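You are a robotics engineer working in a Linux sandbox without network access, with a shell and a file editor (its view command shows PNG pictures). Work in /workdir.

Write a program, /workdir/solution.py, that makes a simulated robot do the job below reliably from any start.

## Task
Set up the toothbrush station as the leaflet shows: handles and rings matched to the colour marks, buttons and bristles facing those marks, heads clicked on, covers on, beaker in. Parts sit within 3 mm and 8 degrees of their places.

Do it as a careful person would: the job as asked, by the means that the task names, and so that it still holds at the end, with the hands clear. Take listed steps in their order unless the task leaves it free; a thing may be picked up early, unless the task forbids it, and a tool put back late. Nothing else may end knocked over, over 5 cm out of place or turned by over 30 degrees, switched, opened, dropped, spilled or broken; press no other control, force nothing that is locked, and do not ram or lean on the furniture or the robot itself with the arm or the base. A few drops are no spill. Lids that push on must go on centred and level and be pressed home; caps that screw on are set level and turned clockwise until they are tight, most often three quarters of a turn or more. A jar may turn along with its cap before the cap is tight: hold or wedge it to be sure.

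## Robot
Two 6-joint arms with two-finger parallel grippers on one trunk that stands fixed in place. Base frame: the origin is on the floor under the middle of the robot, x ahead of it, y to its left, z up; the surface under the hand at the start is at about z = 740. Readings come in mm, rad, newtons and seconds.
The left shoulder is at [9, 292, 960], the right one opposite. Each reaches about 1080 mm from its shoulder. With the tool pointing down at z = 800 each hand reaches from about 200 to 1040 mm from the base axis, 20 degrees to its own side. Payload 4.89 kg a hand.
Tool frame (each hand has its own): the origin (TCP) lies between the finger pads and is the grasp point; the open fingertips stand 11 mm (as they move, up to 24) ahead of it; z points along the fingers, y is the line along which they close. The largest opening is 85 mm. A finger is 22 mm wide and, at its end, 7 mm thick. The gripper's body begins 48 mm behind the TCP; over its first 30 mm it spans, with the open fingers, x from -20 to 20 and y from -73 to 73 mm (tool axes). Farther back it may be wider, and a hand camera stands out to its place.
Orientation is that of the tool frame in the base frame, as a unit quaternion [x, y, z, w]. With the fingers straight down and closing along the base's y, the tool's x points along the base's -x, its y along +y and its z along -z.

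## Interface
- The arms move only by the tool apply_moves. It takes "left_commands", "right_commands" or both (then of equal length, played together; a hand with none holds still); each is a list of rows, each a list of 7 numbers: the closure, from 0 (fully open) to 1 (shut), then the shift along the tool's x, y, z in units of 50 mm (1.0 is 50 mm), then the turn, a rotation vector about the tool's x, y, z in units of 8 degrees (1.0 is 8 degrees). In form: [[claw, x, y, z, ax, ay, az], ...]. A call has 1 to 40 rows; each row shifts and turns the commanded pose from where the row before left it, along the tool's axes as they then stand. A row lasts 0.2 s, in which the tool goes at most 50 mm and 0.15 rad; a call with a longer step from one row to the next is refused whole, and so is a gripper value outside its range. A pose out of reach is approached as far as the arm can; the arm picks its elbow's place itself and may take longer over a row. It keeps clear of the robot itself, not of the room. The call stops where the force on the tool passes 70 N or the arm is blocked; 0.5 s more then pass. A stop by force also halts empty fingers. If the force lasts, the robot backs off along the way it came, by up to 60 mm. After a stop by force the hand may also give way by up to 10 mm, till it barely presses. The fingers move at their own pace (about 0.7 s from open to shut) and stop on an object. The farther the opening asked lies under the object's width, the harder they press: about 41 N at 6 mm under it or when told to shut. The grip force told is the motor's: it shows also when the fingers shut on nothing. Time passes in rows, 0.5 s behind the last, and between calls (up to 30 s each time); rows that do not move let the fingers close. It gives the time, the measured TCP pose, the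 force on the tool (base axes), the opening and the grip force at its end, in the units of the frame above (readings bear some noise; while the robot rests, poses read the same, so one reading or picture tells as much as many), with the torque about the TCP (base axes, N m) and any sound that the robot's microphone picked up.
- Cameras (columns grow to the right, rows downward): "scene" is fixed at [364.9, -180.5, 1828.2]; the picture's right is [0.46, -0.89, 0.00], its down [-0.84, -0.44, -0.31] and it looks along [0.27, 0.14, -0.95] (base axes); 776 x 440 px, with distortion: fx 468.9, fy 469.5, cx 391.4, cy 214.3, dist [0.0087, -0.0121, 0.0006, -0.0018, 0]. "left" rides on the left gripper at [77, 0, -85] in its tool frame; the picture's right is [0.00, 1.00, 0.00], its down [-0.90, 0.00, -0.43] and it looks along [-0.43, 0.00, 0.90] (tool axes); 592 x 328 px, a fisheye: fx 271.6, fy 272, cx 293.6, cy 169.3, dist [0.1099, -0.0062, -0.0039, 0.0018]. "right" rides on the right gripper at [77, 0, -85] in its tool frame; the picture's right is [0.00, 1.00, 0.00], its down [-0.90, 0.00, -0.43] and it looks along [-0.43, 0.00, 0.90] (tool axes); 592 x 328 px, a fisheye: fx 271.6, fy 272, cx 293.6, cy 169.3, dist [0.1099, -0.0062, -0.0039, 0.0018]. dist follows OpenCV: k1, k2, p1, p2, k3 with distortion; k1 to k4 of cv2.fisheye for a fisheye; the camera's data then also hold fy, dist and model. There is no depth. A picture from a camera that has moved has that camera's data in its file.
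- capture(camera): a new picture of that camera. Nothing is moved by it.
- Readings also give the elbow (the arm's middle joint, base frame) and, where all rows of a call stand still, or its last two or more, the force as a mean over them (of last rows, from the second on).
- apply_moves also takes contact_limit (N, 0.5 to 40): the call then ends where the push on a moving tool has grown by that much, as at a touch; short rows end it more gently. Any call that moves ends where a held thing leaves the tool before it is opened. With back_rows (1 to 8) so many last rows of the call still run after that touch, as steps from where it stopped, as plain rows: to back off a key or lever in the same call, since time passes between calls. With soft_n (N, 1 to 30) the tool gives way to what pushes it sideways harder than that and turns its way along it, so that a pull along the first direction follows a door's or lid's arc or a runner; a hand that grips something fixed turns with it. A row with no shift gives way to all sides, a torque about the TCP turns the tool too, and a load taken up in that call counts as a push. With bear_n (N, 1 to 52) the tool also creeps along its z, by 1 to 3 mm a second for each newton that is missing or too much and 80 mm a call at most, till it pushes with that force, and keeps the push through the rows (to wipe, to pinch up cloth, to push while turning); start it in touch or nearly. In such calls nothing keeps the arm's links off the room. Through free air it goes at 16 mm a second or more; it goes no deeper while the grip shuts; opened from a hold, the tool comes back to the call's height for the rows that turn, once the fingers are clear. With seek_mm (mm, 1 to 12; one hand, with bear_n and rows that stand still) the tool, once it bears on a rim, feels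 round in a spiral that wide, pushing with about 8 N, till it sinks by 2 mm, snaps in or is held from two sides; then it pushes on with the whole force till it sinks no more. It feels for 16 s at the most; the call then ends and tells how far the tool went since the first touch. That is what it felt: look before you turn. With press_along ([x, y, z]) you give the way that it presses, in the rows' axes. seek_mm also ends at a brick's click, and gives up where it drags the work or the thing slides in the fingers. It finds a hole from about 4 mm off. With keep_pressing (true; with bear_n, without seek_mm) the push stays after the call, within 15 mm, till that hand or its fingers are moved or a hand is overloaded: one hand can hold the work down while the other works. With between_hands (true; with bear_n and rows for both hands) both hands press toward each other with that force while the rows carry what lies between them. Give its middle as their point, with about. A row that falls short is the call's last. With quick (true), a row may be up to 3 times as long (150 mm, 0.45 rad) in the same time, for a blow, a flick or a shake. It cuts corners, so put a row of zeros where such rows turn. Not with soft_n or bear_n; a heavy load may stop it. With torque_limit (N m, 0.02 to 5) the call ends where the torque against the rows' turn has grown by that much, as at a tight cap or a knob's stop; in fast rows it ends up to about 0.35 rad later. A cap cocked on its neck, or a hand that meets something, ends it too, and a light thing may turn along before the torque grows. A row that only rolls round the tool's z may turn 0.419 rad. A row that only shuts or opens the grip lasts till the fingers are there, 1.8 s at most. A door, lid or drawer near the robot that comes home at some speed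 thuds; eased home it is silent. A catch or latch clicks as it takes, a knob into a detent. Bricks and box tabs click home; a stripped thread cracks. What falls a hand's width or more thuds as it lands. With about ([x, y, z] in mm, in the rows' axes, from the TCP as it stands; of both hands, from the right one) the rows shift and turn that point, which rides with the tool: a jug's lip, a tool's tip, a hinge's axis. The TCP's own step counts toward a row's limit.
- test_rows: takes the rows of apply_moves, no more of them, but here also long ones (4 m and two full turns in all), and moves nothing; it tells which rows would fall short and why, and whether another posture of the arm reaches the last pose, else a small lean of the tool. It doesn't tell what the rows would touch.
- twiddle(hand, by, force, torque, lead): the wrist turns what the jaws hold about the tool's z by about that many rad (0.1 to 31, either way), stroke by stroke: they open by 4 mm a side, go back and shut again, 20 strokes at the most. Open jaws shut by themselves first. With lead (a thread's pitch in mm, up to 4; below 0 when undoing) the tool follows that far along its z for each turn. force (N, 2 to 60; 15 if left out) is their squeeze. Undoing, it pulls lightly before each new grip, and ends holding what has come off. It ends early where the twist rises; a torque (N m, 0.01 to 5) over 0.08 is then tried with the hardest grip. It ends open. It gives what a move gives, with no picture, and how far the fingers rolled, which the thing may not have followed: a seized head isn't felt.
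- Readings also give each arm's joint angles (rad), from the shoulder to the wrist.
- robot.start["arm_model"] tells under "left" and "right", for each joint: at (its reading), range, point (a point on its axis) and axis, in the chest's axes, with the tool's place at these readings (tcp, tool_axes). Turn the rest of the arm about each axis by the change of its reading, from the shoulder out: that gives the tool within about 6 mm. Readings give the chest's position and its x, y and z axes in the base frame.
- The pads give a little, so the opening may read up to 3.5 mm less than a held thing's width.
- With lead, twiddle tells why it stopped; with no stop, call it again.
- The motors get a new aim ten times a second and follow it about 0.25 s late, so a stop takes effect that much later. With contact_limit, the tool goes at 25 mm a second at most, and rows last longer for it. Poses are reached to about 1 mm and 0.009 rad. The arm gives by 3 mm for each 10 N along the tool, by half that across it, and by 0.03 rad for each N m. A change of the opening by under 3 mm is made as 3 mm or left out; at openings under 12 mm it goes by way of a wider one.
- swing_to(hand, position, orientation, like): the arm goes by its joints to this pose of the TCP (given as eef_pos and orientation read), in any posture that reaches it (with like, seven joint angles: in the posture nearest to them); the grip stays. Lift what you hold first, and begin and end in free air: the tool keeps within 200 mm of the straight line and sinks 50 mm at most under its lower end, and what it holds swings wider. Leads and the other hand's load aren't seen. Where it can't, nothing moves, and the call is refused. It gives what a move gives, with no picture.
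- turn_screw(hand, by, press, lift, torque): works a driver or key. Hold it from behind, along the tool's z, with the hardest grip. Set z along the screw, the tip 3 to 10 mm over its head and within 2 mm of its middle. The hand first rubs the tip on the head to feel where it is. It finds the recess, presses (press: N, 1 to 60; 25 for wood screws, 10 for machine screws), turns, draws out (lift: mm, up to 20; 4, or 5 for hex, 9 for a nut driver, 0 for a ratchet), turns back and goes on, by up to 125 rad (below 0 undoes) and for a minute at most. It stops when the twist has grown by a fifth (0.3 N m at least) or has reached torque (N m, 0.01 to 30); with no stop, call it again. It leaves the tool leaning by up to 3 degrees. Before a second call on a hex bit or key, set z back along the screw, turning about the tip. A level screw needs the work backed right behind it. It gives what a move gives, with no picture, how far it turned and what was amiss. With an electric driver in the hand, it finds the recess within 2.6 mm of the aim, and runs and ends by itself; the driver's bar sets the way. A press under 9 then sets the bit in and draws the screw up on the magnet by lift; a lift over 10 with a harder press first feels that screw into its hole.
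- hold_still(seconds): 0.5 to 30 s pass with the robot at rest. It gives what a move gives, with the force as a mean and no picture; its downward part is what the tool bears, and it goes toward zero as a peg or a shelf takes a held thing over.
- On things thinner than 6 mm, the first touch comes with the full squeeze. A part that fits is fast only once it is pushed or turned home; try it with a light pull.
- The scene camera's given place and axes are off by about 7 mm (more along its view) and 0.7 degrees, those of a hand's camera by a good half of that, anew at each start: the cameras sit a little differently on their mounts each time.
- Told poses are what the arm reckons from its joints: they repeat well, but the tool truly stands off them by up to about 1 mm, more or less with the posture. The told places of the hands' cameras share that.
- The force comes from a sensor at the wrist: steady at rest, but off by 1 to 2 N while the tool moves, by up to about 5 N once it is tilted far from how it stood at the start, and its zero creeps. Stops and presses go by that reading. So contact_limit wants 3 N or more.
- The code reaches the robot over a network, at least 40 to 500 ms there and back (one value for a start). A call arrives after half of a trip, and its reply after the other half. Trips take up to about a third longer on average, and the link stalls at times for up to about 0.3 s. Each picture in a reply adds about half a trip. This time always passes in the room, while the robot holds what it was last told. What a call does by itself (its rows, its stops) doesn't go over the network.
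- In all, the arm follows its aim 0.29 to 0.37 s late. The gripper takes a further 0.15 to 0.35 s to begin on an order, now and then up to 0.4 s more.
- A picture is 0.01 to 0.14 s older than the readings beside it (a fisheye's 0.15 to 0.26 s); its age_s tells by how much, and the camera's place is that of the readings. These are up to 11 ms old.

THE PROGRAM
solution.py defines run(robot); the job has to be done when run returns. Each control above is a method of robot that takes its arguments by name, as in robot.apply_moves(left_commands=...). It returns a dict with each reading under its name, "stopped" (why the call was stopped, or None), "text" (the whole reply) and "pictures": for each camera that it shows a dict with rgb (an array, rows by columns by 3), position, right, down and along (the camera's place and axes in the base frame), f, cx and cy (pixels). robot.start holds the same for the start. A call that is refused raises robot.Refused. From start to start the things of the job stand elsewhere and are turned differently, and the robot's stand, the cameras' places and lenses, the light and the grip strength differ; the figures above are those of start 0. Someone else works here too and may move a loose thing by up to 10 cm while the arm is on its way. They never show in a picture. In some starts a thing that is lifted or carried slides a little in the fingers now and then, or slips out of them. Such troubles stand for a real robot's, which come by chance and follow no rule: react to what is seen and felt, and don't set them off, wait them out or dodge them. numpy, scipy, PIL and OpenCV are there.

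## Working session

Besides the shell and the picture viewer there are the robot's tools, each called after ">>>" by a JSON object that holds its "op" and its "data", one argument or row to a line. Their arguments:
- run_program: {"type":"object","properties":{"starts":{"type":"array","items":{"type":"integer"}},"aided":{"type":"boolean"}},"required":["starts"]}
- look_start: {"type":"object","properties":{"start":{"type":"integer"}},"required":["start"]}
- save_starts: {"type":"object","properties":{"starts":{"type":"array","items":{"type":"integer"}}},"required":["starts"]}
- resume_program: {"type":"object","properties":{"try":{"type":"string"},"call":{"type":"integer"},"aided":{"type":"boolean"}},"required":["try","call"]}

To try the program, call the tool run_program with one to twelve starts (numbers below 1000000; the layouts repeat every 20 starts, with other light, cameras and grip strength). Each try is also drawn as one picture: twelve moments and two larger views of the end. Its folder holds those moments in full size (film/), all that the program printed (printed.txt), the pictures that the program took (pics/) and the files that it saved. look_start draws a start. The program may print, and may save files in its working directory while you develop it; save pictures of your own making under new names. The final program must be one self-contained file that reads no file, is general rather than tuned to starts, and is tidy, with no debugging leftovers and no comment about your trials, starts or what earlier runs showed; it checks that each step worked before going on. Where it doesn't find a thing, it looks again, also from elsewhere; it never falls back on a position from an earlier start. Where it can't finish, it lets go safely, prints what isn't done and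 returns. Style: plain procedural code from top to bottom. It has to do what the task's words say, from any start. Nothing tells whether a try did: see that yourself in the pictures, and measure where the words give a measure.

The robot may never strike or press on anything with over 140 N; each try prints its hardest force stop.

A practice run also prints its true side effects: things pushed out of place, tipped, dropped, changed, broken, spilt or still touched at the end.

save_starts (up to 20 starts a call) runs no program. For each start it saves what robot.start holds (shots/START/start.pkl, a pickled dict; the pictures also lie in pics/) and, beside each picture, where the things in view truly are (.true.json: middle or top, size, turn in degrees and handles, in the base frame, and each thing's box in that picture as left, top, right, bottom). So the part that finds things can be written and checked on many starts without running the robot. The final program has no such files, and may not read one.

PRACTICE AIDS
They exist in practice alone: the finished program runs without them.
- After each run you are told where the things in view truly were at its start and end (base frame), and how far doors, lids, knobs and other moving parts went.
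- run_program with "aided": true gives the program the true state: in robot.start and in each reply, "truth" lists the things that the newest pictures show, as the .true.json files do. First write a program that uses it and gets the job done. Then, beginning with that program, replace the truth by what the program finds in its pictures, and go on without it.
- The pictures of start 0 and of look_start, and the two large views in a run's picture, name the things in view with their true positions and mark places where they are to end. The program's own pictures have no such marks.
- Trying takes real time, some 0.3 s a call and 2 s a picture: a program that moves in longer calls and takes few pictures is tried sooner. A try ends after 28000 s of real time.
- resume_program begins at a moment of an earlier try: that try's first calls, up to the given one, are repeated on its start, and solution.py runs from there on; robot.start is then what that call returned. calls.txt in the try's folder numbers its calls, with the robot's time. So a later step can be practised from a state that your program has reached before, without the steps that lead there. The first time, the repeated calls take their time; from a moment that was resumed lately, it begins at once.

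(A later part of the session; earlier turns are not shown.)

>>> {"op": "run_program", "data": {
  "starts": [114,115,116,117,118,119,120,121,122,123]
}}

```text
start 114: the program ran to its end; ended at 1354 s after 715 calls; force stops 0; side effects: none; picture: runs/038_start114/film.png
truly, at the start (base frame, mm): charging base middle [574.0, 48.0, 757.0], turned -160.0 degrees; green brush handle middle [807.0, 267.0, 814.0], turned 116.0 degrees; green ring middle [398.0, 224.0, 744.0], turned -148.0 degrees; clear brush cover middle [563.0, -197.0, 782.0], turned -137.0 degrees; orange brush handle middle [439.0, 289.0, 814.0], turned 175.0 degrees; orange ring middle [600.0, 347.0, 744.0], turned -73.0 degrees; clear brush cover middle [536.0, -324.0, 782.0], turned -74.0 degrees; purple brush handle middle [549.0, 423.0, 814.0], turned -39.0 degrees; purple ring middle [632.0, 517.0, 744.0], turned 164.0 degrees; clear brush cover middle [768.0, -87.0, 782.0], turned -133.0 degrees; pink brush handle middle [792.0, 368.0, 814.0], turned -31.0 degrees; pink ring middle [517.0, 194.0, 744.0], turned 42.0 degrees; clear brush cover middle [857.0, -162.0, 782.0], turned -84.0 degrees; teal rinse beaker middle [670.0, -119.0, 781.0], turned 17.0 degrees; brush head middle [671.0, -210.0, 783.0], turned -66.0 degrees; brush head middle [670.0, -264.0, 783.0], turned -131.0 degrees
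truly, at the end (base frame, mm): charging base middle [574.0, 48.0, 757.0], turned -160.0 degrees; green brush handle middle [682.0, 88.0, 828.0], turned -159.0 degrees; green ring middle [683.0, 89.0, 876.0], turned -128.0 degrees; clear brush cover middle [579.0, 49.0, 914.0], turned -116.0 degrees; orange brush handle middle [630.0, 69.0, 828.0], turned -159.0 degrees; orange ring middle [630.0, 69.0, 876.0], turned 128.0 degrees; clear brush cover middle [630.0, 69.0, 914.0], turned -54.0 degrees; purple brush handle middle [579.0, 49.0, 828.0], turned -158.0 degrees; purple ring middle [579.0, 49.0, 876.0], turned 4.0 degrees; clear brush cover middle [683.0, 89.0, 914.0], turned -113.0 degrees; pink brush handle middle [527.0, 31.0, 828.0], turned -160.0 degrees; pink ring middle [528.0, 32.0, 876.0], turned -117.0 degrees; clear brush cover middle [528.0, 32.0, 914.0], turned -63.0 degrees; teal rinse beaker middle [471.0, 9.0, 803.0], turned 37.0 degrees; brush head middle [630.0, 70.0, 916.0], turned -160.0 degrees; brush head middle [527.0, 32.0, 916.0], turned -159.0 degrees

start 115: the program ran to its end; ended at 1501 s after 797 calls; force stops 0; side effects: none; picture: runs/038_start115/film.png
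truly, at the start (base frame, mm): charging base middle [611.0, -60.0, 757.0], turned -176.0 degrees; green brush handle middle [789.0, 46.0, 814.0], turned -23.0 degrees; green ring middle [367.0, 181.0, 744.0], turned 53.0 degrees; clear brush cover middle [772.0, -463.0, 782.0], turned 65.0 degrees; orange brush handle middle [646.0, 122.0, 814.0], turned -31.0 degrees; orange ring middle [626.0, 53.0, 744.0], turned -15.0 degrees; clear brush cover middle [774.0, -296.0, 782.0], turned 163.0 degrees; purple brush handle middle [472.0, 193.0, 814.0], turned 4.0 degrees; purple ring middle [793.0, 283.0, 744.0], turned 138.0 degrees; clear brush cover middle [565.0, -155.0, 782.0], turned -129.0 degrees; pink brush handle middle [773.0, 152.0, 814.0], turned 65.0 degrees; pink ring middle [715.0, 73.0, 744.0], turned -30.0 degrees; clear brush cover middle [690.0, -498.0, 782.0], turned -112.0 degrees; teal rinse beaker middle [743.0, -188.0, 781.0], turned 112.0 degrees; brush head middle [561.0, -223.0, 783.0], turned -58.0 degrees; brush head middle [567.0, -277.0, 783.0], turned -123.0 degrees
truly, at the end (base frame, mm): charging base middle [611.0, -60.0, 757.0], turned -176.0 degrees; green brush handle middle [726.0, -52.0, 828.0], turned -176.0 degrees; green ring middle [725.0, -52.0, 876.0], turned 61.0 degrees; clear brush cover middle [670.0, -56.0, 914.0], turned 69.0 degrees; orange brush handle middle [670.0, -56.0, 828.0], turned -176.0 degrees; orange ring middle [670.0, -56.0, 876.0], turned -10.0 degrees; clear brush cover middle [617.0, -60.0, 914.0], turned 167.0 degrees; purple brush handle middle [616.0, -60.0, 828.0], turned -178.0 degrees; purple ring middle [616.0, -60.0, 876.0], turned 141.0 degrees; clear brush cover middle [561.0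, -62.0, 914.0], turned -126.0 degrees; pink brush handle middle [561.0, -63.0, 828.0], turned -176.0 degrees; pink ring middle [561.0, -62.0, 876.0], turned -16.0 degrees; clear brush cover middle [725.0, -52.0, 914.0], turned -108.0 degrees; teal rinse beaker middle [500.0, -67.0, 803.0], turned 116.0 degrees; brush head middle [561.0, -62.0, 916.0], turned -175.0 degrees; brush head middle [616.0, -59.0, 916.0], turned -177.0 degrees

start 116: the program ran to its end; ended at 1402 s after 716 calls; force stops 0; side effects: none; picture: runs/038_start116/film.png
truly, at the start (base frame, mm): charging base middle [442.0, 141.0, 757.0], turned 96.0 degrees; green brush handle middle [739.0, 109.0, 814.0], turned 1.0 degrees; green ring middle [793.0, 322.0, 744.0], turned 63.0 degrees; clear brush cover middle [345.0, -221.0, 782.0], turned 53.0 degrees; orange brush handle middle [707.0, 372.0, 814.0], turned -174.0 degrees; orange ring middle [731.0, 223.0, 744.0], turned -166.0 degrees; clear brush cover middle [670.0, 56.0, 782.0], turned -132.0 degrees; purple brush handle middle [572.0, 188.0, 814.0], turned -155.0 degrees; purple ring middle [594.0, 83.0, 744.0], turned 137.0 degrees; clear brush cover middle [488.0, -87.0, 782.0], turned 82.0 degrees; pink brush handle middle [559.0, 341.0, 814.0], turned -17.0 degrees; pink ring middle [464.0, 363.0, 744.0], turned 14.0 degrees; clear brush cover middle [471.0, -388.0, 782.0], turned 148.0 degrees; teal rinse beaker middle [671.0, -138.0, 781.0], turned 74.0 degrees; brush head middle [538.0, -158.0, 783.0], turned -71.0 degrees; brush head middle [533.0, -212.0, 783.0], turned -136.0 degrees
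truly, at the end (base frame, mm): charging base middle [442.0, 141.0, 757.0], turned 96.0 degrees; green brush handle middle [455.0, 27.0, 828.0], turned 95.0 degrees; green ring middle [454.0, 27.0, 876.0], turned 165.0 degrees; clear brush cover middle [449.0, 82.0, 914.0], turned 148.0 degrees; orange brush handle middle [449.0, 82.0, 828.0], turned 96.0 degrees; orange ring middle [449.0, 82.0, 876.0], turned -72.0 degrees; clear brush cover middle [454.0, 28.0, 914.0], turned -37.0 degrees; purple brush handle middle [443.0, 137.0, 828.0], turned 97.0 degrees; purple ring middle [443.0, 136.0, 876.0], turned -125.0 degrees; clear brush cover middle [443.0, 136.0, 914.0], turned 177.0 degrees; pink brush handle middle [437.0, 191.0, 828.0], turned 95.0 degrees; pink ring middle [438.0, 191.0, 876.0], turned 112.0 degrees; clear brush cover middle [438.0, 191.0, 914.0], turned 35.0 degrees; teal rinse beaker middle [431.0, 251.0, 803.0], turned -9.0 degrees; brush head middle [438.0, 191.0, 916.0], turned 96.0 degrees; brush head middle [449.0, 82.0, 916.0], turned 97.0 degrees

start 117: the program ran to its end; ended at 1445 s after 786 calls; force stops 0; side effects: none; picture: runs/038_start117/film.png
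truly, at the start (base frame, mm): charging base middle [708.0, -49.0, 757.0], turned -84.0 degrees; green brush handle middle [601.0, 392.0, 814.0], turned -47.0 degrees; green ring middle [828.0, 357.0, 744.0], turned 165.0 degrees; clear brush cover middle [818.0, -264.0, 782.0], turned -168.0 degrees; orange brush handle middle [868.0, 207.0, 814.0], turned 47.0 degrees; orange ring middle [844.0, -50.0, 744.0], turned -42.0 degrees; clear brush cover middle [611.0, -160.0, 782.0], turned -153.0 degrees; purple brush handle middle [600.0, 243.0, 814.0], turned -16.0 degrees; purple ring middle [885.0, 312.0, 744.0], turned -35.0 degrees; clear brush cover middle [814.0, -139.0, 782.0], turned 121.0 degrees; pink brush handle middle [858.0, 57.0, 814.0], turned -30.0 degrees; pink ring middle [654.0, 216.0, 744.0], turned -126.0 degrees; clear brush cover middle [706.0, -347.0, 782.0], turned -121.0 degrees; teal rinse beaker middle [546.0, -18.0, 781.0], turned 102.0 degrees; brush head middle [579.0, -265.0, 783.0], turned -85.0 degrees; brush head middle [560.0, -316.0, 783.0], turned -150.0 degrees
truly, at the end (base frame, mm): charging base middle [708.0, -49.0, 757.0], turned -84.0 degrees; green brush handle middle [696.0, 66.0, 828.0], turned -84.0 degrees; green ring middle [696.0, 67.0, 876.0], turned 81.0 degrees; clear brush cover middle [709.0, -42.0, 914.0], turned 109.0 degrees; orange brush handle middle [702.0, 12.0, 828.0], turned -83.0 degrees; orange ring middle [701.0, 12.0, 876.0], turned -123.0 degrees; clear brush cover middle [714.0, -97.0, 914.0], turned 123.0 degrees; purple brush handle middle [708.0, -43.0, 828.0], turned -86.0 degrees; purple ring middle [708.0, -43.0, 876.0], turned -120.0 degrees; clear brush cover middle [701.0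, 12.0, 914.0], turned 22.0 degrees; pink brush handle middle [714.0, -98.0, 828.0], turned -83.0 degrees; pink ring middle [714.0, -97.0, 876.0], turned 153.0 degrees; clear brush cover middle [696.0, 67.0, 914.0], turned 155.0 degrees; teal rinse beaker middle [721.0, -158.0, 803.0], turned -161.0 degrees; brush head middle [695.0, 66.0, 916.0], turned -86.0 degrees; brush head middle [701.0, 12.0, 916.0], turned -82.0 degrees

start 118: the program ran to its end; ended at 2133 s after 897 calls; force stops 0; side effects: none; picture: runs/038_start118/film.png
truly, at the start (base frame, mm): charging base middle [439.0, 6.0, 757.0], turned 153.0 degrees; green brush handle middle [460.0, 367.0, 814.0], turned 112.0 degrees; green ring middle [554.0, 187.0, 744.0], turned 100.0 degrees; clear brush cover middle [839.0, -280.0, 782.0], turned -60.0 degrees; orange brush handle middle [390.0, 247.0, 814.0], turned 42.0 degrees; orange ring middle [761.0, 377.0, 744.0], turned 104.0 degrees; clear brush cover middle [736.0, -232.0, 782.0], turned -169.0 degrees; purple brush handle middle [531.0, 250.0, 814.0], turned 109.0 degrees; purple ring middle [430.0, 452.0, 744.0], turned 10.0 degrees; clear brush cover middle [450.0, -172.0, 782.0], turned 10.0 degrees; pink brush handle middle [453.0, 241.0, 814.0], turned -170.0 degrees; pink ring middle [684.0, 17.0, 744.0], turned 169.0 degrees; clear brush cover middle [667.0, -131.0, 782.0], turned -107.0 degrees; teal rinse beaker middle [667.0, -52.0, 781.0], turned 70.0 degrees; brush head middle [529.0, -159.0, 783.0], turned -64.0 degrees; brush head middle [530.0, -213.0, 783.0], turned -129.0 degrees
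truly, at the end (base frame, mm): charging base middle [439.0, 6.0, 757.0], turned 153.0 degrees; green brush handle middle [541.0, -47.0, 828.0], turned 154.0 degrees; green ring middle [542.0, -47.0, 876.0], turned 74.0 degrees; clear brush cover middle [445.0, 3.0, 914.0], turned 93.0 degrees; orange brush handle middle [492.0, -22.0, 828.0], turned 151.0 degrees; orange ring middle [493.0, -22.0, 876.0], turned 77.0 degrees; clear brush cover middle [493.0, -22.0, 914.0], turned -16.0 degrees; purple brush handle middle [444.0, 3.0, 828.0], turned 154.0 degrees; purple ring middle [445.0, 3.0, 876.0], turned -17.0 degrees; clear brush cover middle [394.0, 29.0, 914.0], turned 164.0 degrees; pink brush handle middle [394.0, 29.0, 828.0], turned 154.0 degrees; pink ring middle [394.0, 29.0, 876.0], turned -96.0 degrees; clear brush cover middle [542.0, -47.0, 914.0], turned 1.0 degrees; teal rinse beaker middle [340.0, 56.0, 803.0], turned 13.0 degrees; brush head middle [542.0, -46.0, 916.0], turned 154.0 degrees; brush head middle [395.0, 30.0, 916.0], turned 154.0 degrees

start 119: the program ran to its end; ended at 1488 s after 730 calls; force stops 0; side effects: none; picture: runs/038_start119/film.png
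truly, at the start (base frame, mm): charging base middle [547.0, 93.0, 757.0], turned -1.0 degrees; green brush handle middle [616.0, 286.0, 814.0], turned 6.0 degrees; green ring middle [543.0, 229.0, 744.0], turned 122.0 degrees; clear brush cover middle [814.0, -269.0, 782.0], turned 82.0 degrees; orange brush handle middle [713.0, 262.0, 814.0], turned 120.0 degrees; orange ring middle [621.0, 542.0, 744.0], turned 88.0 degrees; clear brush cover middle [850.0, -164.0, 782.0], turned -68.0 degrees; purple brush handle middle [749.0, 188.0, 814.0], turned 25.0 degrees; purple ring middle [845.0, 405.0, 744.0], turned 88.0 degrees; clear brush cover middle [698.0, -3.0, 782.0], turned -29.0 degrees; pink brush handle middle [626.0, 395.0, 814.0], turned 48.0 degrees; pink ring middle [660.0, 184.0, 744.0], turned -119.0 degrees; clear brush cover middle [667.0, -77.0, 782.0], turned 163.0 degrees; teal rinse beaker middle [795.0, 1.0, 781.0], turned 145.0 degrees; brush head middle [715.0, -143.0, 783.0], turned -75.0 degrees; brush head middle [706.0, -197.0, 783.0], turned -140.0 degrees
truly, at the end (base frame, mm): charging base middle [547.0, 93.0, 757.0], turned -1.0 degrees; green brush handle middle [433.0, 96.0, 828.0], turned -1.0 degrees; green ring middle [433.0, 95.0, 876.0], turned 118.0 degrees; clear brush cover middle [543.0, 93.0, 914.0], turned 81.0 degrees; orange brush handle middle [487.0, 95.0, 828.0], turned -3.0 degrees; orange ring middle [487.0, 94.0, 876.0], turned 86.0 degrees; clear brush cover middle [597.0, 93.0, 914.0], turned 50.0 degrees; purple brush handle middle [542.0, 93.0, 828.0], turned -2.0 degrees; purple ring middle [543.0, 93.0, 876.0], turned 86.0 degrees; clear brush cover middle [433.0, 95.0, 914.0], turned -30.0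 degrees; pink brush handle middle [598.0, 93.0, 828.0], turned -3.0 degrees; pink ring middle [597.0, 93.0, 876.0], turned -115.0 degrees; clear brush cover middle [487.0, 94.0, 914.0], turned 163.0 degrees; teal rinse beaker middle [658.0, 90.0, 803.0], turned -6.0 degrees; brush head middle [487.0, 94.0, 916.0], turned -1.0 degrees; brush head middle [433.0, 95.0, 916.0], turned 1.0 degrees

start 120: the program ran to its end; ended at 1337 s after 719 calls; force stops 0; side effects: none; picture: runs/038_start120/film.png
truly, at the start (base frame, mm): charging base middle [552.0, -123.0, 757.0], turned -37.0 degrees; green brush handle middle [609.0, 42.0, 814.0], turned 41.0 degrees; green ring middle [526.0, 142.0, 744.0], turned -73.0 degrees; clear brush cover middle [760.0, -373.0, 782.0], turned -142.0 degrees; orange brush handle middle [695.0, 406.0, 814.0], turned -121.0 degrees; orange ring middle [606.0, 449.0, 744.0], turned 129.0 degrees; clear brush cover middle [729.0, -421.0, 782.0], turned -94.0 degrees; purple brush handle middle [538.0, 92.0, 814.0], turned -80.0 degrees; purple ring middle [666.0, 52.0, 744.0], turned -85.0 degrees; clear brush cover middle [750.0, -154.0, 782.0], turned -67.0 degrees; pink brush handle middle [842.0, -69.0, 814.0], turned -14.0 degrees; pink ring middle [767.0, 167.0, 744.0], turned 62.0 degrees; clear brush cover middle [823.0, -432.0, 782.0], turned 92.0 degrees; teal rinse beaker middle [751.0, -258.0, 781.0], turned 98.0 degrees; brush head middle [642.0, -307.0, 783.0], turned -69.0 degrees; brush head middle [638.0, -361.0, 783.0], turned -134.0 degrees
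truly, at the end (base frame, mm): charging base middle [552.0, -123.0, 757.0], turned -37.0 degrees; green brush handle middle [461.0, -53.0, 828.0], turned -38.0 degrees; green ring middle [461.0, -54.0, 876.0], turned -103.0 degrees; clear brush cover middle [504.0, -86.0, 914.0], turned 151.0 degrees; orange brush handle middle [504.0, -86.0, 828.0], turned -37.0 degrees; orange ring middle [504.0, -86.0, 876.0], turned 43.0 degrees; clear brush cover middle [547.0, -120.0, 914.0], turned -131.0 degrees; purple brush handle middle [548.0, -120.0, 828.0], turned -35.0 degrees; purple ring middle [547.0, -120.0, 876.0], turned -122.0 degrees; clear brush cover middle [592.0, -153.0, 914.0], turned -104.0 degrees; pink brush handle middle [592.0, -153.0, 828.0], turned -39.0 degrees; pink ring middle [592.0, -153.0, 876.0], turned 32.0 degrees; clear brush cover middle [461.0, -54.0, 914.0], turned 55.0 degrees; teal rinse beaker middle [640.0, -189.0, 803.0], turned -119.0 degrees; brush head middle [548.0, -120.0, 916.0], turned -38.0 degrees; brush head middle [504.0, -87.0, 916.0], turned -37.0 degrees

start 121: the program ran to its end; ended at 1547 s after 685 calls; force stops 0; side effects: none; picture: runs/038_start121/film.png
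truly, at the start (base frame, mm): charging base middle [643.0, 166.0, 757.0], turned 170.0 degrees; green brush handle middle [482.0, 421.0, 814.0], turned 91.0 degrees; green ring middle [903.0, 426.0, 744.0], turned -108.0 degrees; clear brush cover middle [605.0, -178.0, 782.0], turned 135.0 degrees; orange brush handle middle [539.0, 474.0, 814.0], turned -102.0 degrees; orange ring middle [638.0, 487.0, 744.0], turned -158.0 degrees; clear brush cover middle [844.0, 43.0, 782.0], turned 107.0 degrees; purple brush handle middle [647.0, 324.0, 814.0], turned -124.0 degrees; purple ring middle [683.0, 586.0, 744.0], turned -87.0 degrees; clear brush cover middle [599.0, -317.0, 782.0], turned -18.0 degrees; pink brush handle middle [619.0, 389.0, 814.0], turned -174.0 degrees; pink ring middle [677.0, -7.0, 744.0], turned 114.0 degrees; clear brush cover middle [752.0, -386.0, 782.0], turned -111.0 degrees; teal rinse beaker middle [533.0, -134.0, 781.0], turned -113.0 degrees; brush head middle [741.0, -134.0, 783.0], turned -62.0 degrees; brush head middle [744.0, -188.0, 783.0], turned -127.0 degrees
truly, at the end (base frame, mm): charging base middle [643.0, 166.0, 757.0], turned 170.0 degrees; green brush handle middle [756.0, 146.0, 828.0], turned 172.0 degrees; green ring middle [756.0, 146.0, 876.0], turned -123.0 degrees; clear brush cover middle [756.0, 145.0, 914.0], turned 125.0 degrees; orange brush handle middle [702.0, 155.0, 828.0], turned 170.0 degrees; orange ring middle [702.0, 155.0, 876.0], turned -168.0 degrees; clear brush cover middle [702.0, 155.0, 914.0], turned 112.0 degrees; purple brush handle middle [648.0, 166.0, 828.0], turned 169.0 degrees; purple ring middle [648.0, 166.0, 876.0], turned -97.0 degrees; clear brush cover middle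 [593.0, 175.0, 914.0], turned 152.0 degrees; pink brush handle middle [593.0, 175.0, 828.0], turned 170.0 degrees; pink ring middle [593.0, 175.0, 876.0], turned 100.0 degrees; clear brush cover middle [647.0, 166.0, 914.0], turned 60.0 degrees; teal rinse beaker middle [533.0, 186.0, 803.0], turned -123.0 degrees; brush head middle [756.0, 146.0, 916.0], turned 171.0 degrees; brush head middle [702.0, 156.0, 916.0], turned 171.0 degrees

start 122: the program ran to its end; ended at 1596 s after 707 calls; force stops 0; side effects: none; picture: runs/038_start122/film.png
truly, at the start (base frame, mm): charging base middle [638.0, 85.0, 757.0], turned -93.0 degrees; green brush handle middle [812.0, 173.0, 814.0], turned 68.0 degrees; green ring middle [437.0, 445.0, 744.0], turned 146.0 degrees; clear brush cover middle [673.0, -106.0, 782.0], turned -107.0 degrees; orange brush handle middle [813.0, 294.0, 814.0], turned 72.0 degrees; orange ring middle [730.0, 22.0, 744.0], turned 17.0 degrees; clear brush cover middle [730.0, -159.0, 782.0], turned 106.0 degrees; purple brush handle middle [539.0, 176.0, 814.0], turned -145.0 degrees; purple ring middle [500.0, 118.0, 744.0], turned 10.0 degrees; clear brush cover middle [791.0, -250.0, 782.0], turned -163.0 degrees; pink brush handle middle [744.0, 115.0, 814.0], turned 138.0 degrees; pink ring middle [747.0, 228.0, 744.0], turned -117.0 degrees; clear brush cover middle [527.0, -281.0, 782.0], turned 37.0 degrees; teal rinse beaker middle [495.0, -14.0, 781.0], turned 4.0 degrees; brush head middle [627.0, -197.0, 783.0], turned -58.0 degrees; brush head middle [634.0, -250.0, 783.0], turned -123.0 degrees
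truly, at the end (base frame, mm): charging base middle [638.0, 85.0, 757.0], turned -93.0 degrees; green brush handle middle [645.0, 200.0, 828.0], turned -94.0 degrees; green ring middle [645.0, 200.0, 876.0], turned 52.0 degrees; clear brush cover middle [645.0, 200.0, 914.0], turned 160.0 degrees; orange brush handle middle [641.0, 145.0, 828.0], turned -94.0 degrees; orange ring middle [641.0, 145.0, 876.0], turned -106.0 degrees; clear brush cover middle [641.0, 145.0, 914.0], turned 12.0 degrees; purple brush handle middle [638.0, 91.0, 828.0], turned -96.0 degrees; purple ring middle [638.0, 90.0, 876.0], turned -84.0 degrees; clear brush cover middle [638.0, 90.0, 914.0], turned 103.0 degrees; pink brush handle middle [635.0, 36.0, 828.0], turned -95.0 degrees; pink ring middle [636.0, 36.0, 876.0], turned 59.0 degrees; clear brush cover middle [636.0, 36.0, 914.0], turned -56.0 degrees; teal rinse beaker middle [631.0, -26.0, 803.0], turned 90.0 degrees; brush head middle [644.0, 200.0, 916.0], turned -95.0 degrees; brush head middle [638.0, 91.0, 916.0], turned -93.0 degrees

start 123: the program ran to its end; ended at 1347 s after 686 calls; force stops 0; side effects: none; picture: runs/038_start123/film.png
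truly, at the start (base frame, mm): charging base middle [560.0, 65.0, 757.0], turned -74.0 degrees; green brush handle middle [641.0, 312.0, 814.0], turned -118.0 degrees; green ring middle [739.0, 17.0, 744.0], turned 32.0 degrees; clear brush cover middle [513.0, -234.0, 782.0], turned -99.0 degrees; orange brush handle middle [830.0, 226.0, 814.0], turned 113.0 degrees; orange ring middle [949.0, 319.0, 744.0], turned 108.0 degrees; clear brush cover middle [762.0, -179.0, 782.0], turned -59.0 degrees; purple brush handle middle [541.0, 261.0, 814.0], turned 4.0 degrees; purple ring middle [704.0, 205.0, 744.0], turned -9.0 degrees; clear brush cover middle [800.0, -348.0, 782.0], turned 79.0 degrees; pink brush handle middle [804.0, 522.0, 814.0], turned 105.0 degrees; pink ring middle [815.0, 405.0, 744.0], turned 0.0 degrees; clear brush cover middle [812.0, -197.0, 782.0], turned -7.0 degrees; teal rinse beaker middle [773.0, -73.0, 781.0], turned -60.0 degrees; brush head middle [664.0, -139.0, 783.0], turned -62.0 degrees; brush head middle [666.0, -193.0, 783.0], turned -127.0 degrees
truly, at the end (base frame, mm): charging base middle [560.0, 65.0, 757.0], turned -74.0 degrees; green brush handle middle [527.0, 175.0, 828.0], turned -74.0 degrees; green ring middle [527.0, 175.0, 876.0], turned 60.0 degrees; clear brush cover middle [543.0, 122.0, 914.0], turned -173.0 degrees; orange brush handle middle [543.0, 122.0, 828.0], turned -73.0 degrees; orange ring middle [543.0, 122.0, 876.0], turned 154.0 degrees; clear brush cover middle [559.0, 70.0, 914.0], turned -132.0 degrees; purple brush handle middle [559.0, 70.0, 828.0], turned -75.0 degrees; purple ring middle [559.0, 70.0, 876.0], turned -131.0 degrees; clear brush cover middle [527.0, 175.0,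 914.0], turned 5.0 degrees; pink brush handle middle [574.0, 17.0, 828.0], turned -75.0 degrees; pink ring middle [574.0, 17.0, 876.0], turned -76.0 degrees; clear brush cover middle [574.0, 17.0, 914.0], turned -81.0 degrees; teal rinse beaker middle [591.0, -41.0, 803.0], turned 49.0 degrees; brush head middle [542.0, 122.0, 916.0], turned -73.0 degrees; brush head middle [558.0, 69.0, 916.0], turned -74.0 degrees
```

```bash
cd /workdir; cp solution.py tmp/solution_run038.py; for s in 114 115 116 117 118 119 120 121 122 123; do echo "== $s"; cat runs/038_start$s/printed.txt | tail -12; done; ls runs/038_start114 runs/038_start114/film; cat tmp/ends.py | head -40
```

```text
== 114
== 115
== 116
== 117
== 118
== 119
== 120
== 121
== 122
== 123
runs/038_start114:
calls.txt
film
film.png
pics
printed.txt
solution.py

runs/038_start114/film:
00_0s.png
01_35s.png
02_80s.png
03_156s.png
04_222s.png
05_320s.png
06_401s.png
07_561s.png
08_794s.png
09_987s.png
10_1157s.png
11_1354s.png
```

View /workdir/runs/038_start118/film.png

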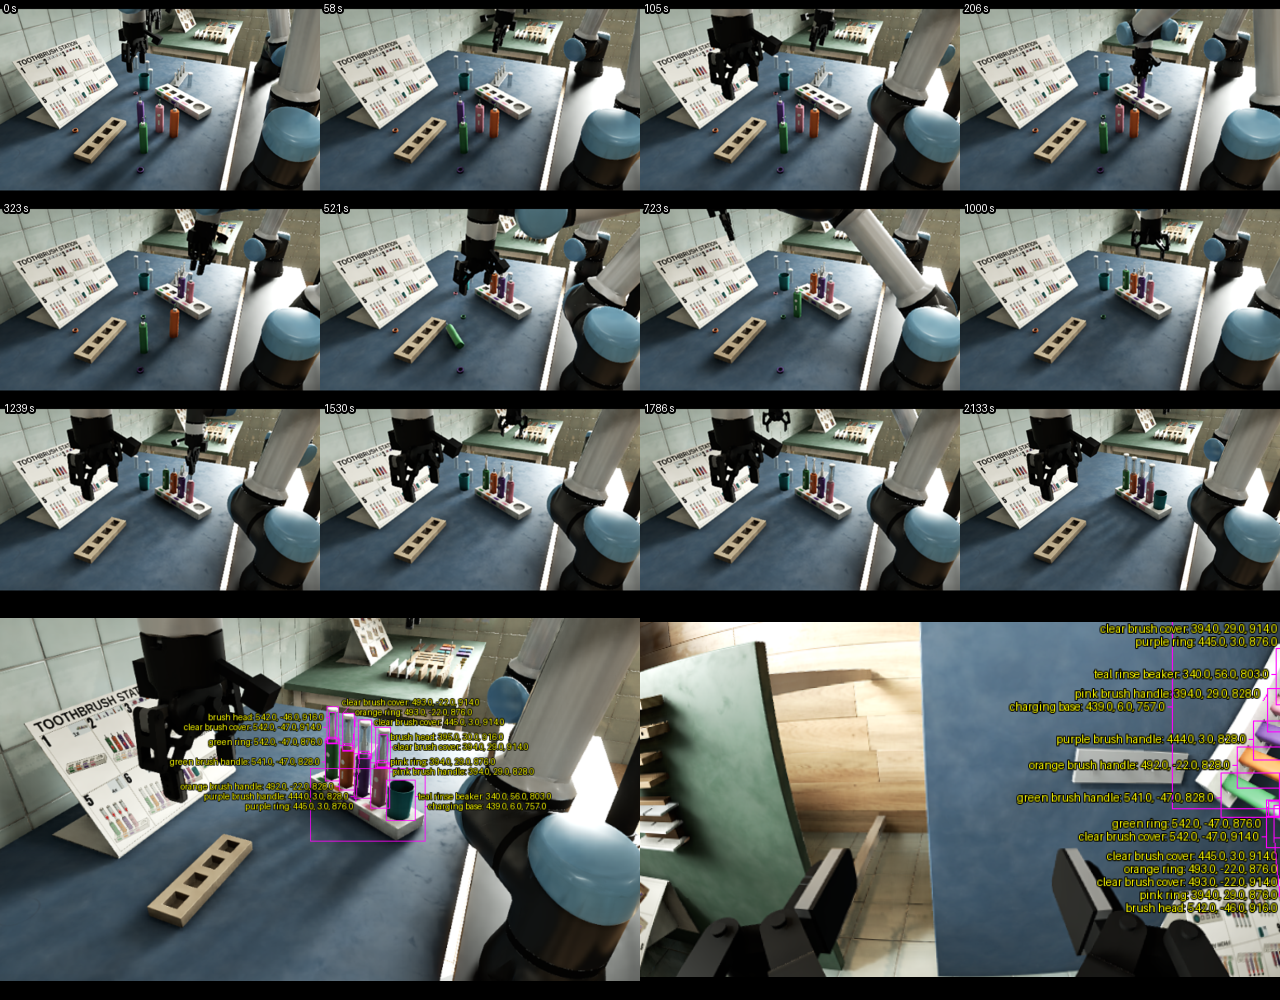

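```bash
cd /workdir && cat > tmp/m38.py <<'E'
import numpy as np
# base(x,y,yaw); handles (x,y,yaw) g,o,p,k; rings; covers; beaker; heads(x,y,yaw)
D={
114:((574,48,-160),[(682,88,-159),(630,69,-159),(579,49,-158),(527,31,-160)],[(683,89),(630,69),(579,49),(528,32)],[(579,49),(630,69),(683,89),(528,32)],(471,9),[(630,70,-160),(527,32,-159)]),
115:((611,-60,-176),[(726,-52,-176),(670,-56,-176),(616,-60,-178),(561,-63,-176)],[(725,-52),(670,-56),(616,-60),(561,-62)],[(670,-56),(617,-60),(561,-62),(725,-52)],(500,-67),[(561,-62,-175),(616,-59,-177)]),
116:((442,141,96),[(455,27,95),(449,82,96),(443,137,97),(437,191,95)],[(454,27),(449,82),(443,136),(438,191)],[(449,82),(454,28),(443,136),(438,191)],(431,251),[(438,191,96),(449,82,97)]),
117:((708,-49,-84),[(696,66,-84),(702,12,-83),(708,-43,-86),(714,-98,-83)],[(696,67),(701,12),(708,-43),(714,-97)],[(709,-42),(714,-97),(701,12),(696,67)],(721,-158),[(695,66,-86),(701,12,-82)]),
118:((439,6,153),[(541,-47,154),(492,-22,151),(444,3,154),(394,29,154)],[(542,-47),(493,-22),(445,3),(394,29)],[(445,3),(493,-22),(394,29),(542,-47)],(340,56),[(542,-46,154),(395,30,154)]),
119:((547,93,-1),[(433,96,-1),(487,95,-3),(542,93,-2),(598,93,-3)],[(433,95),(487,94),(543,93),(597,93)],[(543,93),(597,93),(433,95),(487,94)],(658,90),[(487,94,-1),(433,95,1)]),
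120:((552,-123,-37),[(461,-53,-38),(504,-86,-37),(548,-120,-35),(592,-153,-39)],[(461,-54),(504,-86),(547,-120),(592,-153)],[(504,-86),(547,-120),(592,-153),(461,-54)],(640,-189),[(548,-120,-38),(504,-87,-37)]),
121:((643,166,170),[(756,146,172),(702,155,170),(648,166,169),(593,175,170)],[(756,146),(702,155),(648,166),(593,175)],[(756,145),(702,155),(593,175),(647,166)],(533,186),[(756,146,171),(702,156,171)]),
122:((638,85,-93),[(645,200,-94),(641,145,-94),(638,91,-96),(635,36,-95)],[(645,200),(641,145),(638,90),(636,36)],[(645,200),(641,145),(638,90),(636,36)],(631,-26),[(644,200,-95),(638,91,-93)]),
123:((560,65,-74),[(527,175,-74),(543,122,-73),(559,70,-75),(574,17,-75)],[(527,175),(543,122),(559,70),(574,17)],[(543,122),(559,70),(527,175),(574,17)],(591,-41),[(542,122,-73),(558,69,-74)]),
}
for s,(b,H,R,C,K,E) in D.items():
    u=np.array([np.cos(np.radians(b[2])),np.sin(np.radians(b[2]))]); S=[np.array(b[:2])+u*x for x in (-115,-60,-5,50,110)]
    w=lambda a:abs((a-b[2]+180)%360-180); d=lambda p,q:np.linalg.norm(np.array(p[:2])-q)
    near=lambda p:min(d(p,q) for q in S[:4])
    print(s,'handle %.1f mm %d deg'%(max(d(h,q) for h,q in zip(H,S)),max(w(h[2]) for h in H)),'ring %.1f'%max(d(h,q) for h,q in zip(R,S)),'cover %.1f'%max(map(near,C)),'beaker %.1f'%d(K,S[4]),'head %.1f mm %d deg'%(max(map(near,E)),max(w(e[2]) for e in E)))
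E
python3 tmp/m38.py; head -5 runs/038_start118/calls.txt; cat tmp/i1.py; for s in 114 115 116 117 118 119 120 121 122 123; do echo "== $s $(grep -ci 'thud' runs/038_start$s/calls.txt) thud, $(grep -ci 'left the' runs/038_start$s/calls.txt) left, $(grep -ci 'snap' runs/038_start$s/calls.txt) snap"; done; cut -d' ' -f5- runs/038_start118/calls.txt | sed 's/[-0-9.]\+/N/g' | cut -c1-150 | sort | uniq -c | sort -rn | head -20
```

```text
114 handle 0.8 mm 2 deg ring 1.9 cover 1.9 beaker 1.4 head 1.5 mm 1 deg
115 handle 0.9 mm 2 deg ring 1.5 cover 1.5 beaker 1.4 head 1.5 mm 1 deg
116 handle 1.1 mm 1 deg ring 1.3 cover 1.4 beaker 0.8 head 1.3 mm 1 deg
117 handle 1.4 mm 2 deg ring 1.9 cover 2.5 beaker 1.6 head 1.5 mm 2 deg
118 handle 0.9 mm 2 deg ring 1.7 cover 1.7 beaker 1.0 head 1.4 mm 1 deg
119 handle 1.4 mm 2 deg ring 1.0 cover 1.0 beaker 1.5 head 1.0 mm 2 deg
120 handle 1.2 mm 2 deg ring 1.0 cover 1.0 beaker 0.2 head 0.1 mm 1 deg
121 handle 0.9 mm 2 deg ring 0.9 cover 1.3 beaker 1.9 head 0.4 mm 1 deg
122 handle 1.0 mm 3 deg ring 1.1 cover 1.1 beaker 1.7 head 1.0 mm 2 deg
123 handle 1.4 mm 1 deg ring 1.4 cover 1.4 beaker 0.7 head 1.6 mm 1 deg
1 1.3 s apply_moves
2 3.8 s apply_moves
3 6.4 s apply_moves
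4 6.8 s capture
5 10.3 s apply_moves
import sys,pickle; sys.path.insert(0,'/workdir/tmp')
from runpics import *
run=sys.argv[1]; a,b=int(sys.argv[2]),int(sys.argv[3])
D=pickle.load(open(f'/workdir/runs/{run}/log.pkl','rb'))
for c in D['calls']:
    if a<=c[0]<=b:
        h=c[2]; r=c[4]
        print(c[0],c[1],h,c[3],np.round(r[h+'_eef_pos'],1),'F',r[h+'_ft_force'],'w',r[h+'_gripper_width'],r[h+'_gripper_force'],(r['stopped'] or '')[:60],r['heard'])
== 114 0 thud, 0 left, 0 snap
== 115 0 thud, 0 left, 0 snap
== 116 0 thud, 0 left, 0 snap
== 117 0 thud, 0 left, 0 snap
== 118 0 thud, 0 left, 0 snap
== 119 0 thud, 0 left, 0 snap
== 120 0 thud, 0 left, 0 snap
== 121 0 thud, 0 left, 0 snap
== 122 0 thud, 0 left, 0 snap
== 123 0 thud, 0 left, 0 snap
    897 
```

```bash
cd /workdir && cat dev/p7_work.py
```

```text
# ---------------------------------------------------------------- picking up and holding

def let_go(robot, part, plan):
    set_fingers(robot, plan["hand"], open_width(part["kind"], plan["width"]))
    state["holding"] = None


def over_top(part):
    """How far the tool has to rise from its grip until the fingertips are over the part's top."""
    if is_lying(part["pose"]):
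        return GRIPS[part["kind"]][1]
    return length_of(part["solid"]) - GRIPS[part["kind"]][0] + 24


def pick_up(robot, part, plan, views):
    """Goes down to a part, looking at it on the way, and grips it. Returns its pose in the tool frame."""
    hand, kind, solid = plan["hand"], part["kind"], in_any_light(part["solid"])
    close_views = []
    let_go(robot, part, plan)
    tight = plan["clearance"] < 2
    if tight:
        place, axes = tool_on(part["pose"], kind, plan)
        travel(robot, hand, at_height(place, LOOK_HEIGHT), axes)
    for lift in (over_top(part) + 55, over_top(part) + 10, 0):
        place, axes = tool_on(part["pose"], kind, plan)
        if not close_views and not tight:
            stopped = travel(robot, hand, place + UP * lift, axes)
        else:
            above = at_height(place, tool_pose(hand)[0][2]), axes
            stopped = move(robot, hand, above, (place + UP * lift, axes), step=5.0, contact_limit=4)
        close_views.append(look(robot, hand))
        pose = refined(views, close_views, part, part["pose"])
        if stopped or agreement(close_views[-1:], solid, pose, 1.0) < 0.25:
            return None
        part["pose"] = pose
    place, axes = tool_on(part["pose"], kind, plan)
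    shift, twist = relative(tool_pose(hand), (place, axes))
    if np.linalg.norm(shift[:2]) > 1.3 or np.linalg.norm(turn_of(twist)) > 2:
        move(robot, hand, (place, axes), step=2.0, contact_limit=4)
    width = set_fingers(robot, hand, plan["width"] - GRIPS[kind][2])
    if abs(width - plan["width"]) > (4.5 if "along" in plan else 2.2):
        let_go(robot, part, plan)
        return None
    view = look(robot, hand)
    place, axes = relative(view["tool"], part["pose"])
    pose = fit([view], solid, joined(view["tool"], (place * [1, 0, 1], axes)), (0.3, 0.3, 0, 0, 0, 0), (1.2, 0.7))
    part.update(pose=None, slot=None)
    held = relative(view["tool"], pose)
    state.update(holding=(part, plan, held), held_view=view, snapped=False)
    return held


def is_holding(hand):
    return state["reading"][hand + "_gripper_width"] > state["opening"][hand] + 1.3


def bristles_stayed(view, earlier, held):
    """Whether two views show the bristles of a held head alike, which means that it has not moved in the hand."""
    pixels = project(view, placed(joined(view["tool"], held), box(range(-5, 6), np.arange(-8, 2.1, 0.5), (64, 68))))
    pixels = pixels[sample(view["free"], pixels) > 0.99]
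    if len(pixels) <= 30:
        return False
    return np.corrcoef([sample(one["rgb"], pixels).mean(axis=1) for one in (view, earlier)])[0, 1] > 0.7


def measure_held(view, part, held):
    """The pose of the held part in the tool frame: as it was, unless the view shows that it slid or swung."""
    tool, solid = view["tool"], in_any_light(part["solid"])
    pads = placed(tool, UP * 12), pointing_down(yaw_of(tool[1]))
    known = joined(tool, held)
    slips = [(slide, 0) for slide in (0, -5, 5, 10, 15, 20, 26)] + [(0, swing) for swing in (-12, -5, 5, 12)]
    if part["kind"] == "head" and bristles_stayed(view, state["held_view"], held):
        slips = [(0, 0)]
    state["held_view"] = view
    best, to_beat = known, agreement([view], solid, known, 0.6) * 1.15 + 0.05
    for slide, swing in slips:
        start = nudged(known, pads, np.array([0, 0, slide, 0, swing, 0.0]))
        pose = fit([view], solid, start, (0, 0.2, 4, 0, 2, 0), (3, 1.5, 0.7), pads)
        share = agreement([view], solid, pose, 0.6)
        if share > to_beat:
            best, to_beat = pose, share
    return relative(tool, best)


# ---------------------------------------------------------------- putting in place

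# For each kind, in the leaflet's order: how high its foot ends over the handle's foot (the beaker's: over the table).
LIFTS = {"handle": 0.0, "ring": 118.0, "head": 127.0, "cover": 118.0, "beaker": 22.0}
# For each fit: the heights over its place from which and to which a part is lowered, the heights between which
# it stops once the fit guides it, and the step by which it feels for the fit.
FITS = {"handle": (24, -1.5, -5, 13, 1.2), "ring": (35, -1.5, -5, 5.5, 1.6), "head": (26, 3, 4.5, 18.5, 1.2),
        "cover": (83, 55, 50, 60, 1.2), "cover over ring": (12.5, -1.5, -5, 5, 0.9), "beaker": (16, -1.5, -5, 7.5, 1.6)}
SEARCH = np.array([(0, 0), (1, 0), (-1, 0), (0, 1), (0, -1), (2, 0), (-2, 0),
                   (1, 1), (-1, -1), (1, -1), (-1, 1), (0, 0)], float)


def stack_of(slot):
    return [thing for thing in state["things"] if thing["slot"] == slot]


def handle_in(slot):
    return next(thing for thing in stack_of(slot) if thing["kind"] == "handle")


def place_for(kind, slot):
    """The pose in which a part is to end, by the base alone."""
    spot = (SEAT, 0, LIFTS[kind]) if kind == "beaker" else (SOCKETS[slot], 0, 14 + LIFTS[kind])
    return joined(state["base"]["pose"], (np.array(spot), np.eye(3)))


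def measure_goal(views, kind, slot):
    """The pose in which a part is to end, from close views of its handle, which may lean in the socket."""
    goal = place_for(kind, slot)
    if kind in ("handle", "beaker") or not views:
        return goal
    solid = [(paint, points + UP * LIFTS[thing["kind"]])
             for thing in stack_of(slot) for paint, points in in_any_light(thing["solid"])]
    solid[0] = solid[0][0], np.maximum(solid[0][1], [-99, -99, 30])
    foot = fit(views, solid, place_for("handle", slot), (0.2, 0.2, 0, 1, 1, 0), (2.5, 1.2, 0.6))
    return at_height(placed(foot, UP * (145 if kind == "head" else 127)), goal[0][2]), goal[1]


def tool_for(goal, held, lift, shift=(0.0, 0.0)):
    """The tool pose that holds the part so high over the goal, shifted along and across the fingers."""
    place, axes = joined(goal, inverse(held))
    across = unit(axes[:, 1] * [1, 1, 0])
    return place + UP * lift + np.cross(UP, across) * shift[0] + across * shift[1], axes


def height_over(goal, hand, held):
    return placed(tool_pose(hand), held[0])[2] - goal[0][2]


def bring_over(robot, part, plan, slot, held):
    """Carries the part to just over its place. Returns that place, if all went well, and its pose in the hand."""
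    hand, kind, base = plan["hand"], part["kind"], state["base"]
    spin = turn([0, 0, plan["last yaw"] - plan["yaw"]])
    views = []
    rise(robot, hand, tool_pose(hand)[0][2] + 30, step=8.0, rest=0)
    for _ in range(9):
        off_its_flats = kind == "head" and np.linalg.norm(held[0]) > GRIPS[kind][0] + 11
        if off_its_flats or not is_holding(hand):
            break
        goal = measure_goal(views[1:], kind, slot)
        goal = goal[0], goal[1] @ spin
        if len(views) == 3:
            return goal, held
        if views:
            lift = ENTRY[kind] + (30 if len(views) == 1 else 7)
            move(robot, hand, tool_for(goal, held, lift), step=5.0, contact_limit=5)
        else:
            place, axes = tool_for(goal, held, 0)
            travel(robot, hand, at_height(place, TRAVEL_HEIGHT), axes, hanging=held[0][2])
        if is_holding(hand):
            view = look(robot, hand)
            held, before = measure_held(view, part, held), base["pose"]
            views.append(without(view, part["solid"], joined(view["tool"], held)))
            if not follow_fixture(base, views[-2:]) or np.linalg.norm(base["pose"][0] - before[0]) > 6:
                views = []
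    return None, held


def feel_down(robot, part, hand, goal, held, fit_name):
    """Lowers the part gently, a little further aside each time it meets a rim. Tells whether the fit now guides it."""
    start, aim, lowest, highest, step = FITS[fit_name]
    for shift in SEARCH * step:
        move(robot, hand, tool_for(goal, held, start, shift), step=3.0, contact_limit=5)
        move(robot, hand, tool_for(goal, held, aim, shift), step=1.5, contact_limit=4)
        if is_holding(hand):
            held = measure_held(look(robot, hand), part, held)
        height = height_over(goal, hand, held)
        if lowest < height < highest or state["snapped"]:
            return True, held
        if not is_holding(hand):
            break
        rise(robot, hand, tool_pose(hand)[0][2] + max(3, start - height), step=5.0)
    return False, held


def lower_into_place(robot, part, hand, goal, held):
    """Tells whether the part could be lowered into its fit. A cover passes the bristles first, and then the ring."""
    if part["kind"] != "cover":
        return feel_down(robot, part, hand, goal, held, part["kind"])
    bristles = goal[0] - 1.5 * state["base"]["pose"][1][:, 1], goal[1]
    guided, held = feel_down(robot, part, hand, bristles, held, "cover")
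    if guided:
        move(robot, hand, tool_for(goal, held, 40), step=3.0, contact_limit=5, rest=0)
        _, held = feel_down(robot, part, hand, goal, held, "cover over ring")
    return guided, held


def press(robot, hand, force):
    """Presses straight down, unless the head has snapped home already; tells whether it has."""
    if not state["snapped"]:
        down = (-UP @ tool_pose(hand)[1]).tolist()
        play(robot, hand, [[closure(hand), 0, 0, 0, 0, 0, 0]] * 10, bear_n=force, press_along=down)
    return state["snapped"]


def click_home(robot, part, plan, goal):
    """Pushes a head down until it snaps: by its stem, and if that is not enough, with the fingertips on its top."""
    hand = plan["hand"]
    if press(robot, hand, 28) or press(robot, hand, 35):
        return
    let_go(robot, part, plan)
    axes = pointing_down(yaw_of(tool_pose(hand)[1]))
    top = goal[0] + UP * (length_of(HEAD) + finger_reach(0))
    rise(robot, hand, top[2] + 25, step=10.0)
    set_fingers(robot, hand, 0)
    move(robot, hand, (top + UP * 25, axes))
    if move(robot, hand, (top + UP * 2, axes), step=2.0, contact_limit=4) and not press(robot, hand, 42):
        press(robot, hand, 52)
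    rise(robot, hand, top[2] + 20, step=10.0)


def twist_of(pose):
    """How far a handle or a head in this pose is turned from facing its mark."""
    return yaw_of(relative(state["base"]["pose"], pose)[1])


def true_up(robot, part, hand, slot, held):
    """Turns a gripped part in its place to face its mark.

    A head takes its handle along as far as the socket allows, so once it is home, the two share the error.
    """
    pose = joined(tool_pose(hand), held)
    swing = -twist_of(pose)
    if part["kind"] == "head":
        handle = handle_in(slot)
        if part["home"]:
            swing = (swing - twist_of(handle["pose"])) / 2
        twist = np.clip(twist_of(handle["pose"]) + swing, -SOCKET_PLAY, SOCKET_PLAY)
        handle["pose"] = joined(place_for("handle", slot), upright((0, 0), twist, 0))
    move(robot, hand, tool_for(upright(pose[0], yaw_of(pose[1]) + swing, pose[0][2]), held, 0))


def inspect(robot, part, hand, goal):
    """Backs off from a part that was let go at the goal, looking at it. Returns its pose; None if it is not there."""
    close_views = [look(robot, hand)]
    for lift in (10, 55):
        rise(robot, hand, max(tool_pose(hand)[0][2] + 10, goal[0][2] + length_of(part["solid"]) + 24 + lift), step=15.0)
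        close_views.insert(0, look(robot, hand))
    far_views = look_around(robot, hand, middle_of(part["solid"], goal), (-55, 55))
    views, solid = far_views + close_views, in_any_light(part["solid"])
    lean = 1.5 if part["kind"] == "head" and not part["home"] else 0
    starts = [(goal[0] + UP * lift, goal[1]) for lift in (0, 4.5, 9, 15, 21)]
    poses = [fit(views, solid, start, (1, 1, 3, lean, lean, 0), (3 + lean, 3, 1.5, 0.7)) for start in starts]
    pose = max(poses, key=lambda pose: agreement(views, solid, pose, 1.0))
    if agreement(views, solid, pose, 1.2) < 0.2:
        return None
    pose = refined(far_views, close_views, part, pose)
    if part["kind"] == "handle" and button_seen(views, part["colour"], pose) < -0.25:
        return pose[0], pose[1] @ turn([0, 0, 180])
    return pose


def put_down(robot, part, plan, held):
    """Puts the held part on a free place of the table."""
    hand = plan["hand"]
    for goal in plan_rests(part, plan, held) if is_holding(hand) else []:
        travel(robot, hand, *tool_for(goal, held, 45), hanging=np.linalg.norm(held[0]))
        if not is_holding(hand):
            break
        held = measure_held(look(robot, hand), part, held)
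        move(robot, hand, tool_for(goal, held, 30), tool_for(goal, held, -6), step=2.0, contact_limit=3)
        if height_over(goal, hand, held) < 28 or not is_holding(hand):
            part["pose"] = goal
            break
    let_go(robot, part, plan)
    rise(robot, hand, tool_pose(hand)[0][2] + 30, step=8.0, rest=0)


def push_clear(robot, part, plan):
    """Pushes a lying part along the table, gently, out of where it is hemmed in."""
    hand, ((place, axes), end) = plan["hand"], plan["push"]
    travel(robot, hand, at_height(place, LOOK_HEIGHT), axes)
    set_fingers(robot, hand, 0)
    stopped = move(robot, hand, (place, axes), step=5.0, contact_limit=4)
    if not stopped:
        stopped = move(robot, hand, end, step=4.0, contact_limit=6)
        share = np.linalg.norm(tool_pose(hand)[0] - place) / np.linalg.norm(end[0] - place)
        part["pose"] = part["pose"][0] + share * plan["by"], part["pose"][1]
        move(robot, hand, (tool_pose(hand)[0] - 5 * unit(plan["by"]), axes), rest=0)
    part["failures"] = part["failures"] + [plan] if stopped else []
    rise(robot, hand, tool_pose(hand)[0][2] + 40, step=8.0, rest=0)


def plan_for(part, slot, hands=tuple(SIDE)):
    if is_lying(part["pose"]):
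        return plan_rescue(part, hands)
    return plan_move(part, place_for(part["kind"], slot), stack_of(slot), hands)


def note_result(part, slot, goal, trued):
    """Notes whether a part that was let go in its slot is home, and whether it and its handle face the mark."""
    part["slot"] = slot
    turned = [part, handle_in(slot)] if part["kind"] in GRIP_YAWS else []
    twist = max([abs(twist_of(thing["pose"])) for thing in turned], default=0.0)
    if part["kind"] != "head":
        part["home"] = np.linalg.norm(part["pose"][0] - goal[0]) < 3.5 and twist < 30
    part["done"] = part["home"] and twist < (8 if trued else 5)


def install(robot, part, slot, hand):
    """Stands a fallen part up, brings a part to its place, or sets it right there, and notes how it stands then."""
    views = check_up_on(robot, hand, part)
    plan = views and plan_for(part, slot, [hand])
    if not plan:
        return
    if "push" in plan:
        push_clear(robot, part, plan)
        return
    kind, goal = part["kind"], place_for(part["kind"], slot)
    stays = part["home"] or (kind == "head" and part["slot"] is not None)  # Pulling at a head would lift its handle.
    held = pick_up(robot, part, plan, views)
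    if not held:
        part["failures"].append(plan)
        return
    if "along" in plan:
        put_down(robot, part, plan, held)
        return
    if stays:
        true_up(robot, part, hand, slot, held)
    else:
        goal, held = bring_over(robot, part, plan, slot, held)
        guided, held = lower_into_place(robot, part, hand, goal, held) if goal else (False, held)
        if not guided:
            part["failures"].append(plan)
            put_down(robot, part, plan, held)
            return
    if kind == "head" and not part["home"]:
        click_home(robot, part, plan, goal)
        part["home"] = state["snapped"]
    let_go(robot, part, plan)
    part["pose"] = inspect(robot, part, hand, goal)
    if part["pose"]:
        note_result(part, slot, goal, stays)


# ---------------------------------------------------------------- the job

def open_slots(kind):
    slots = [len(SOCKETS)] if kind == "beaker" else range(len(SOCKETS))
    return [slot for slot in slots if not any(thing["kind"] == kind and thing["done"] for thing in stack_of(slot))]


def next_job(kind, most_tries):
    """Of the parts of this kind and the places open for them: a part, its slot and the hand for it."""
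    jobs = []
    for slot in open_slots(kind):
        parts = [thing for thing in stack_of(slot) if thing["kind"] == kind] or [
            thing for thing in stack_of(None) if thing["kind"] == kind and thing["pose"]
            and (thing["colour"] is None or thing["colour"] == state["marks"][slot])]
        plans = [(plan_for(part, slot), part, slot) for part in parts if part["tries"] < most_tries]
        plans = [(plan["merit"] - 10 * part["tries"], plan, part, slot) for plan, part, slot in plans if plan]
        if plans:
            jobs.append(max(plans, key=lambda job: job[0]))
    if not jobs:
        return None
    _, plan, part, slot = (max if kind in ("handle", "ring") else min)(jobs, key=lambda job: job[0])
    return part, slot, plan["hand"]


def do_step(robot, kind):
    """Puts all the parts of one kind in place; tells whether that worked."""
    for round_number in range(12):
        if round_number:
            look_again(robot, round_number - 1)
        while job := next_job(kind, 3 * round_number + 4):
            install(robot, *job)
        if not open_slots(kind):
            return True
    return False


def set_up_station(robot):
    if survey(robot):
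        for kind in LIFTS:
            if not do_step(robot, kind):
                return


def clear_hands(robot):
    if state["holding"]:
        put_down(robot, *state["holding"])
    for hand in SIDE:
        park(robot, hand)


def run(robot):
    start_up(robot)
    for stage in (set_up_station, clear_hands):
        try:
            stage(robot)
        except robot.Refused as refusal:
            print(f"The robot refused a move: {refusal}")
    for kind in LIFTS:
        if open_slots(kind):
            print(f"Not done: {len(open_slots(kind))} {kind}(s) not in place.")
```

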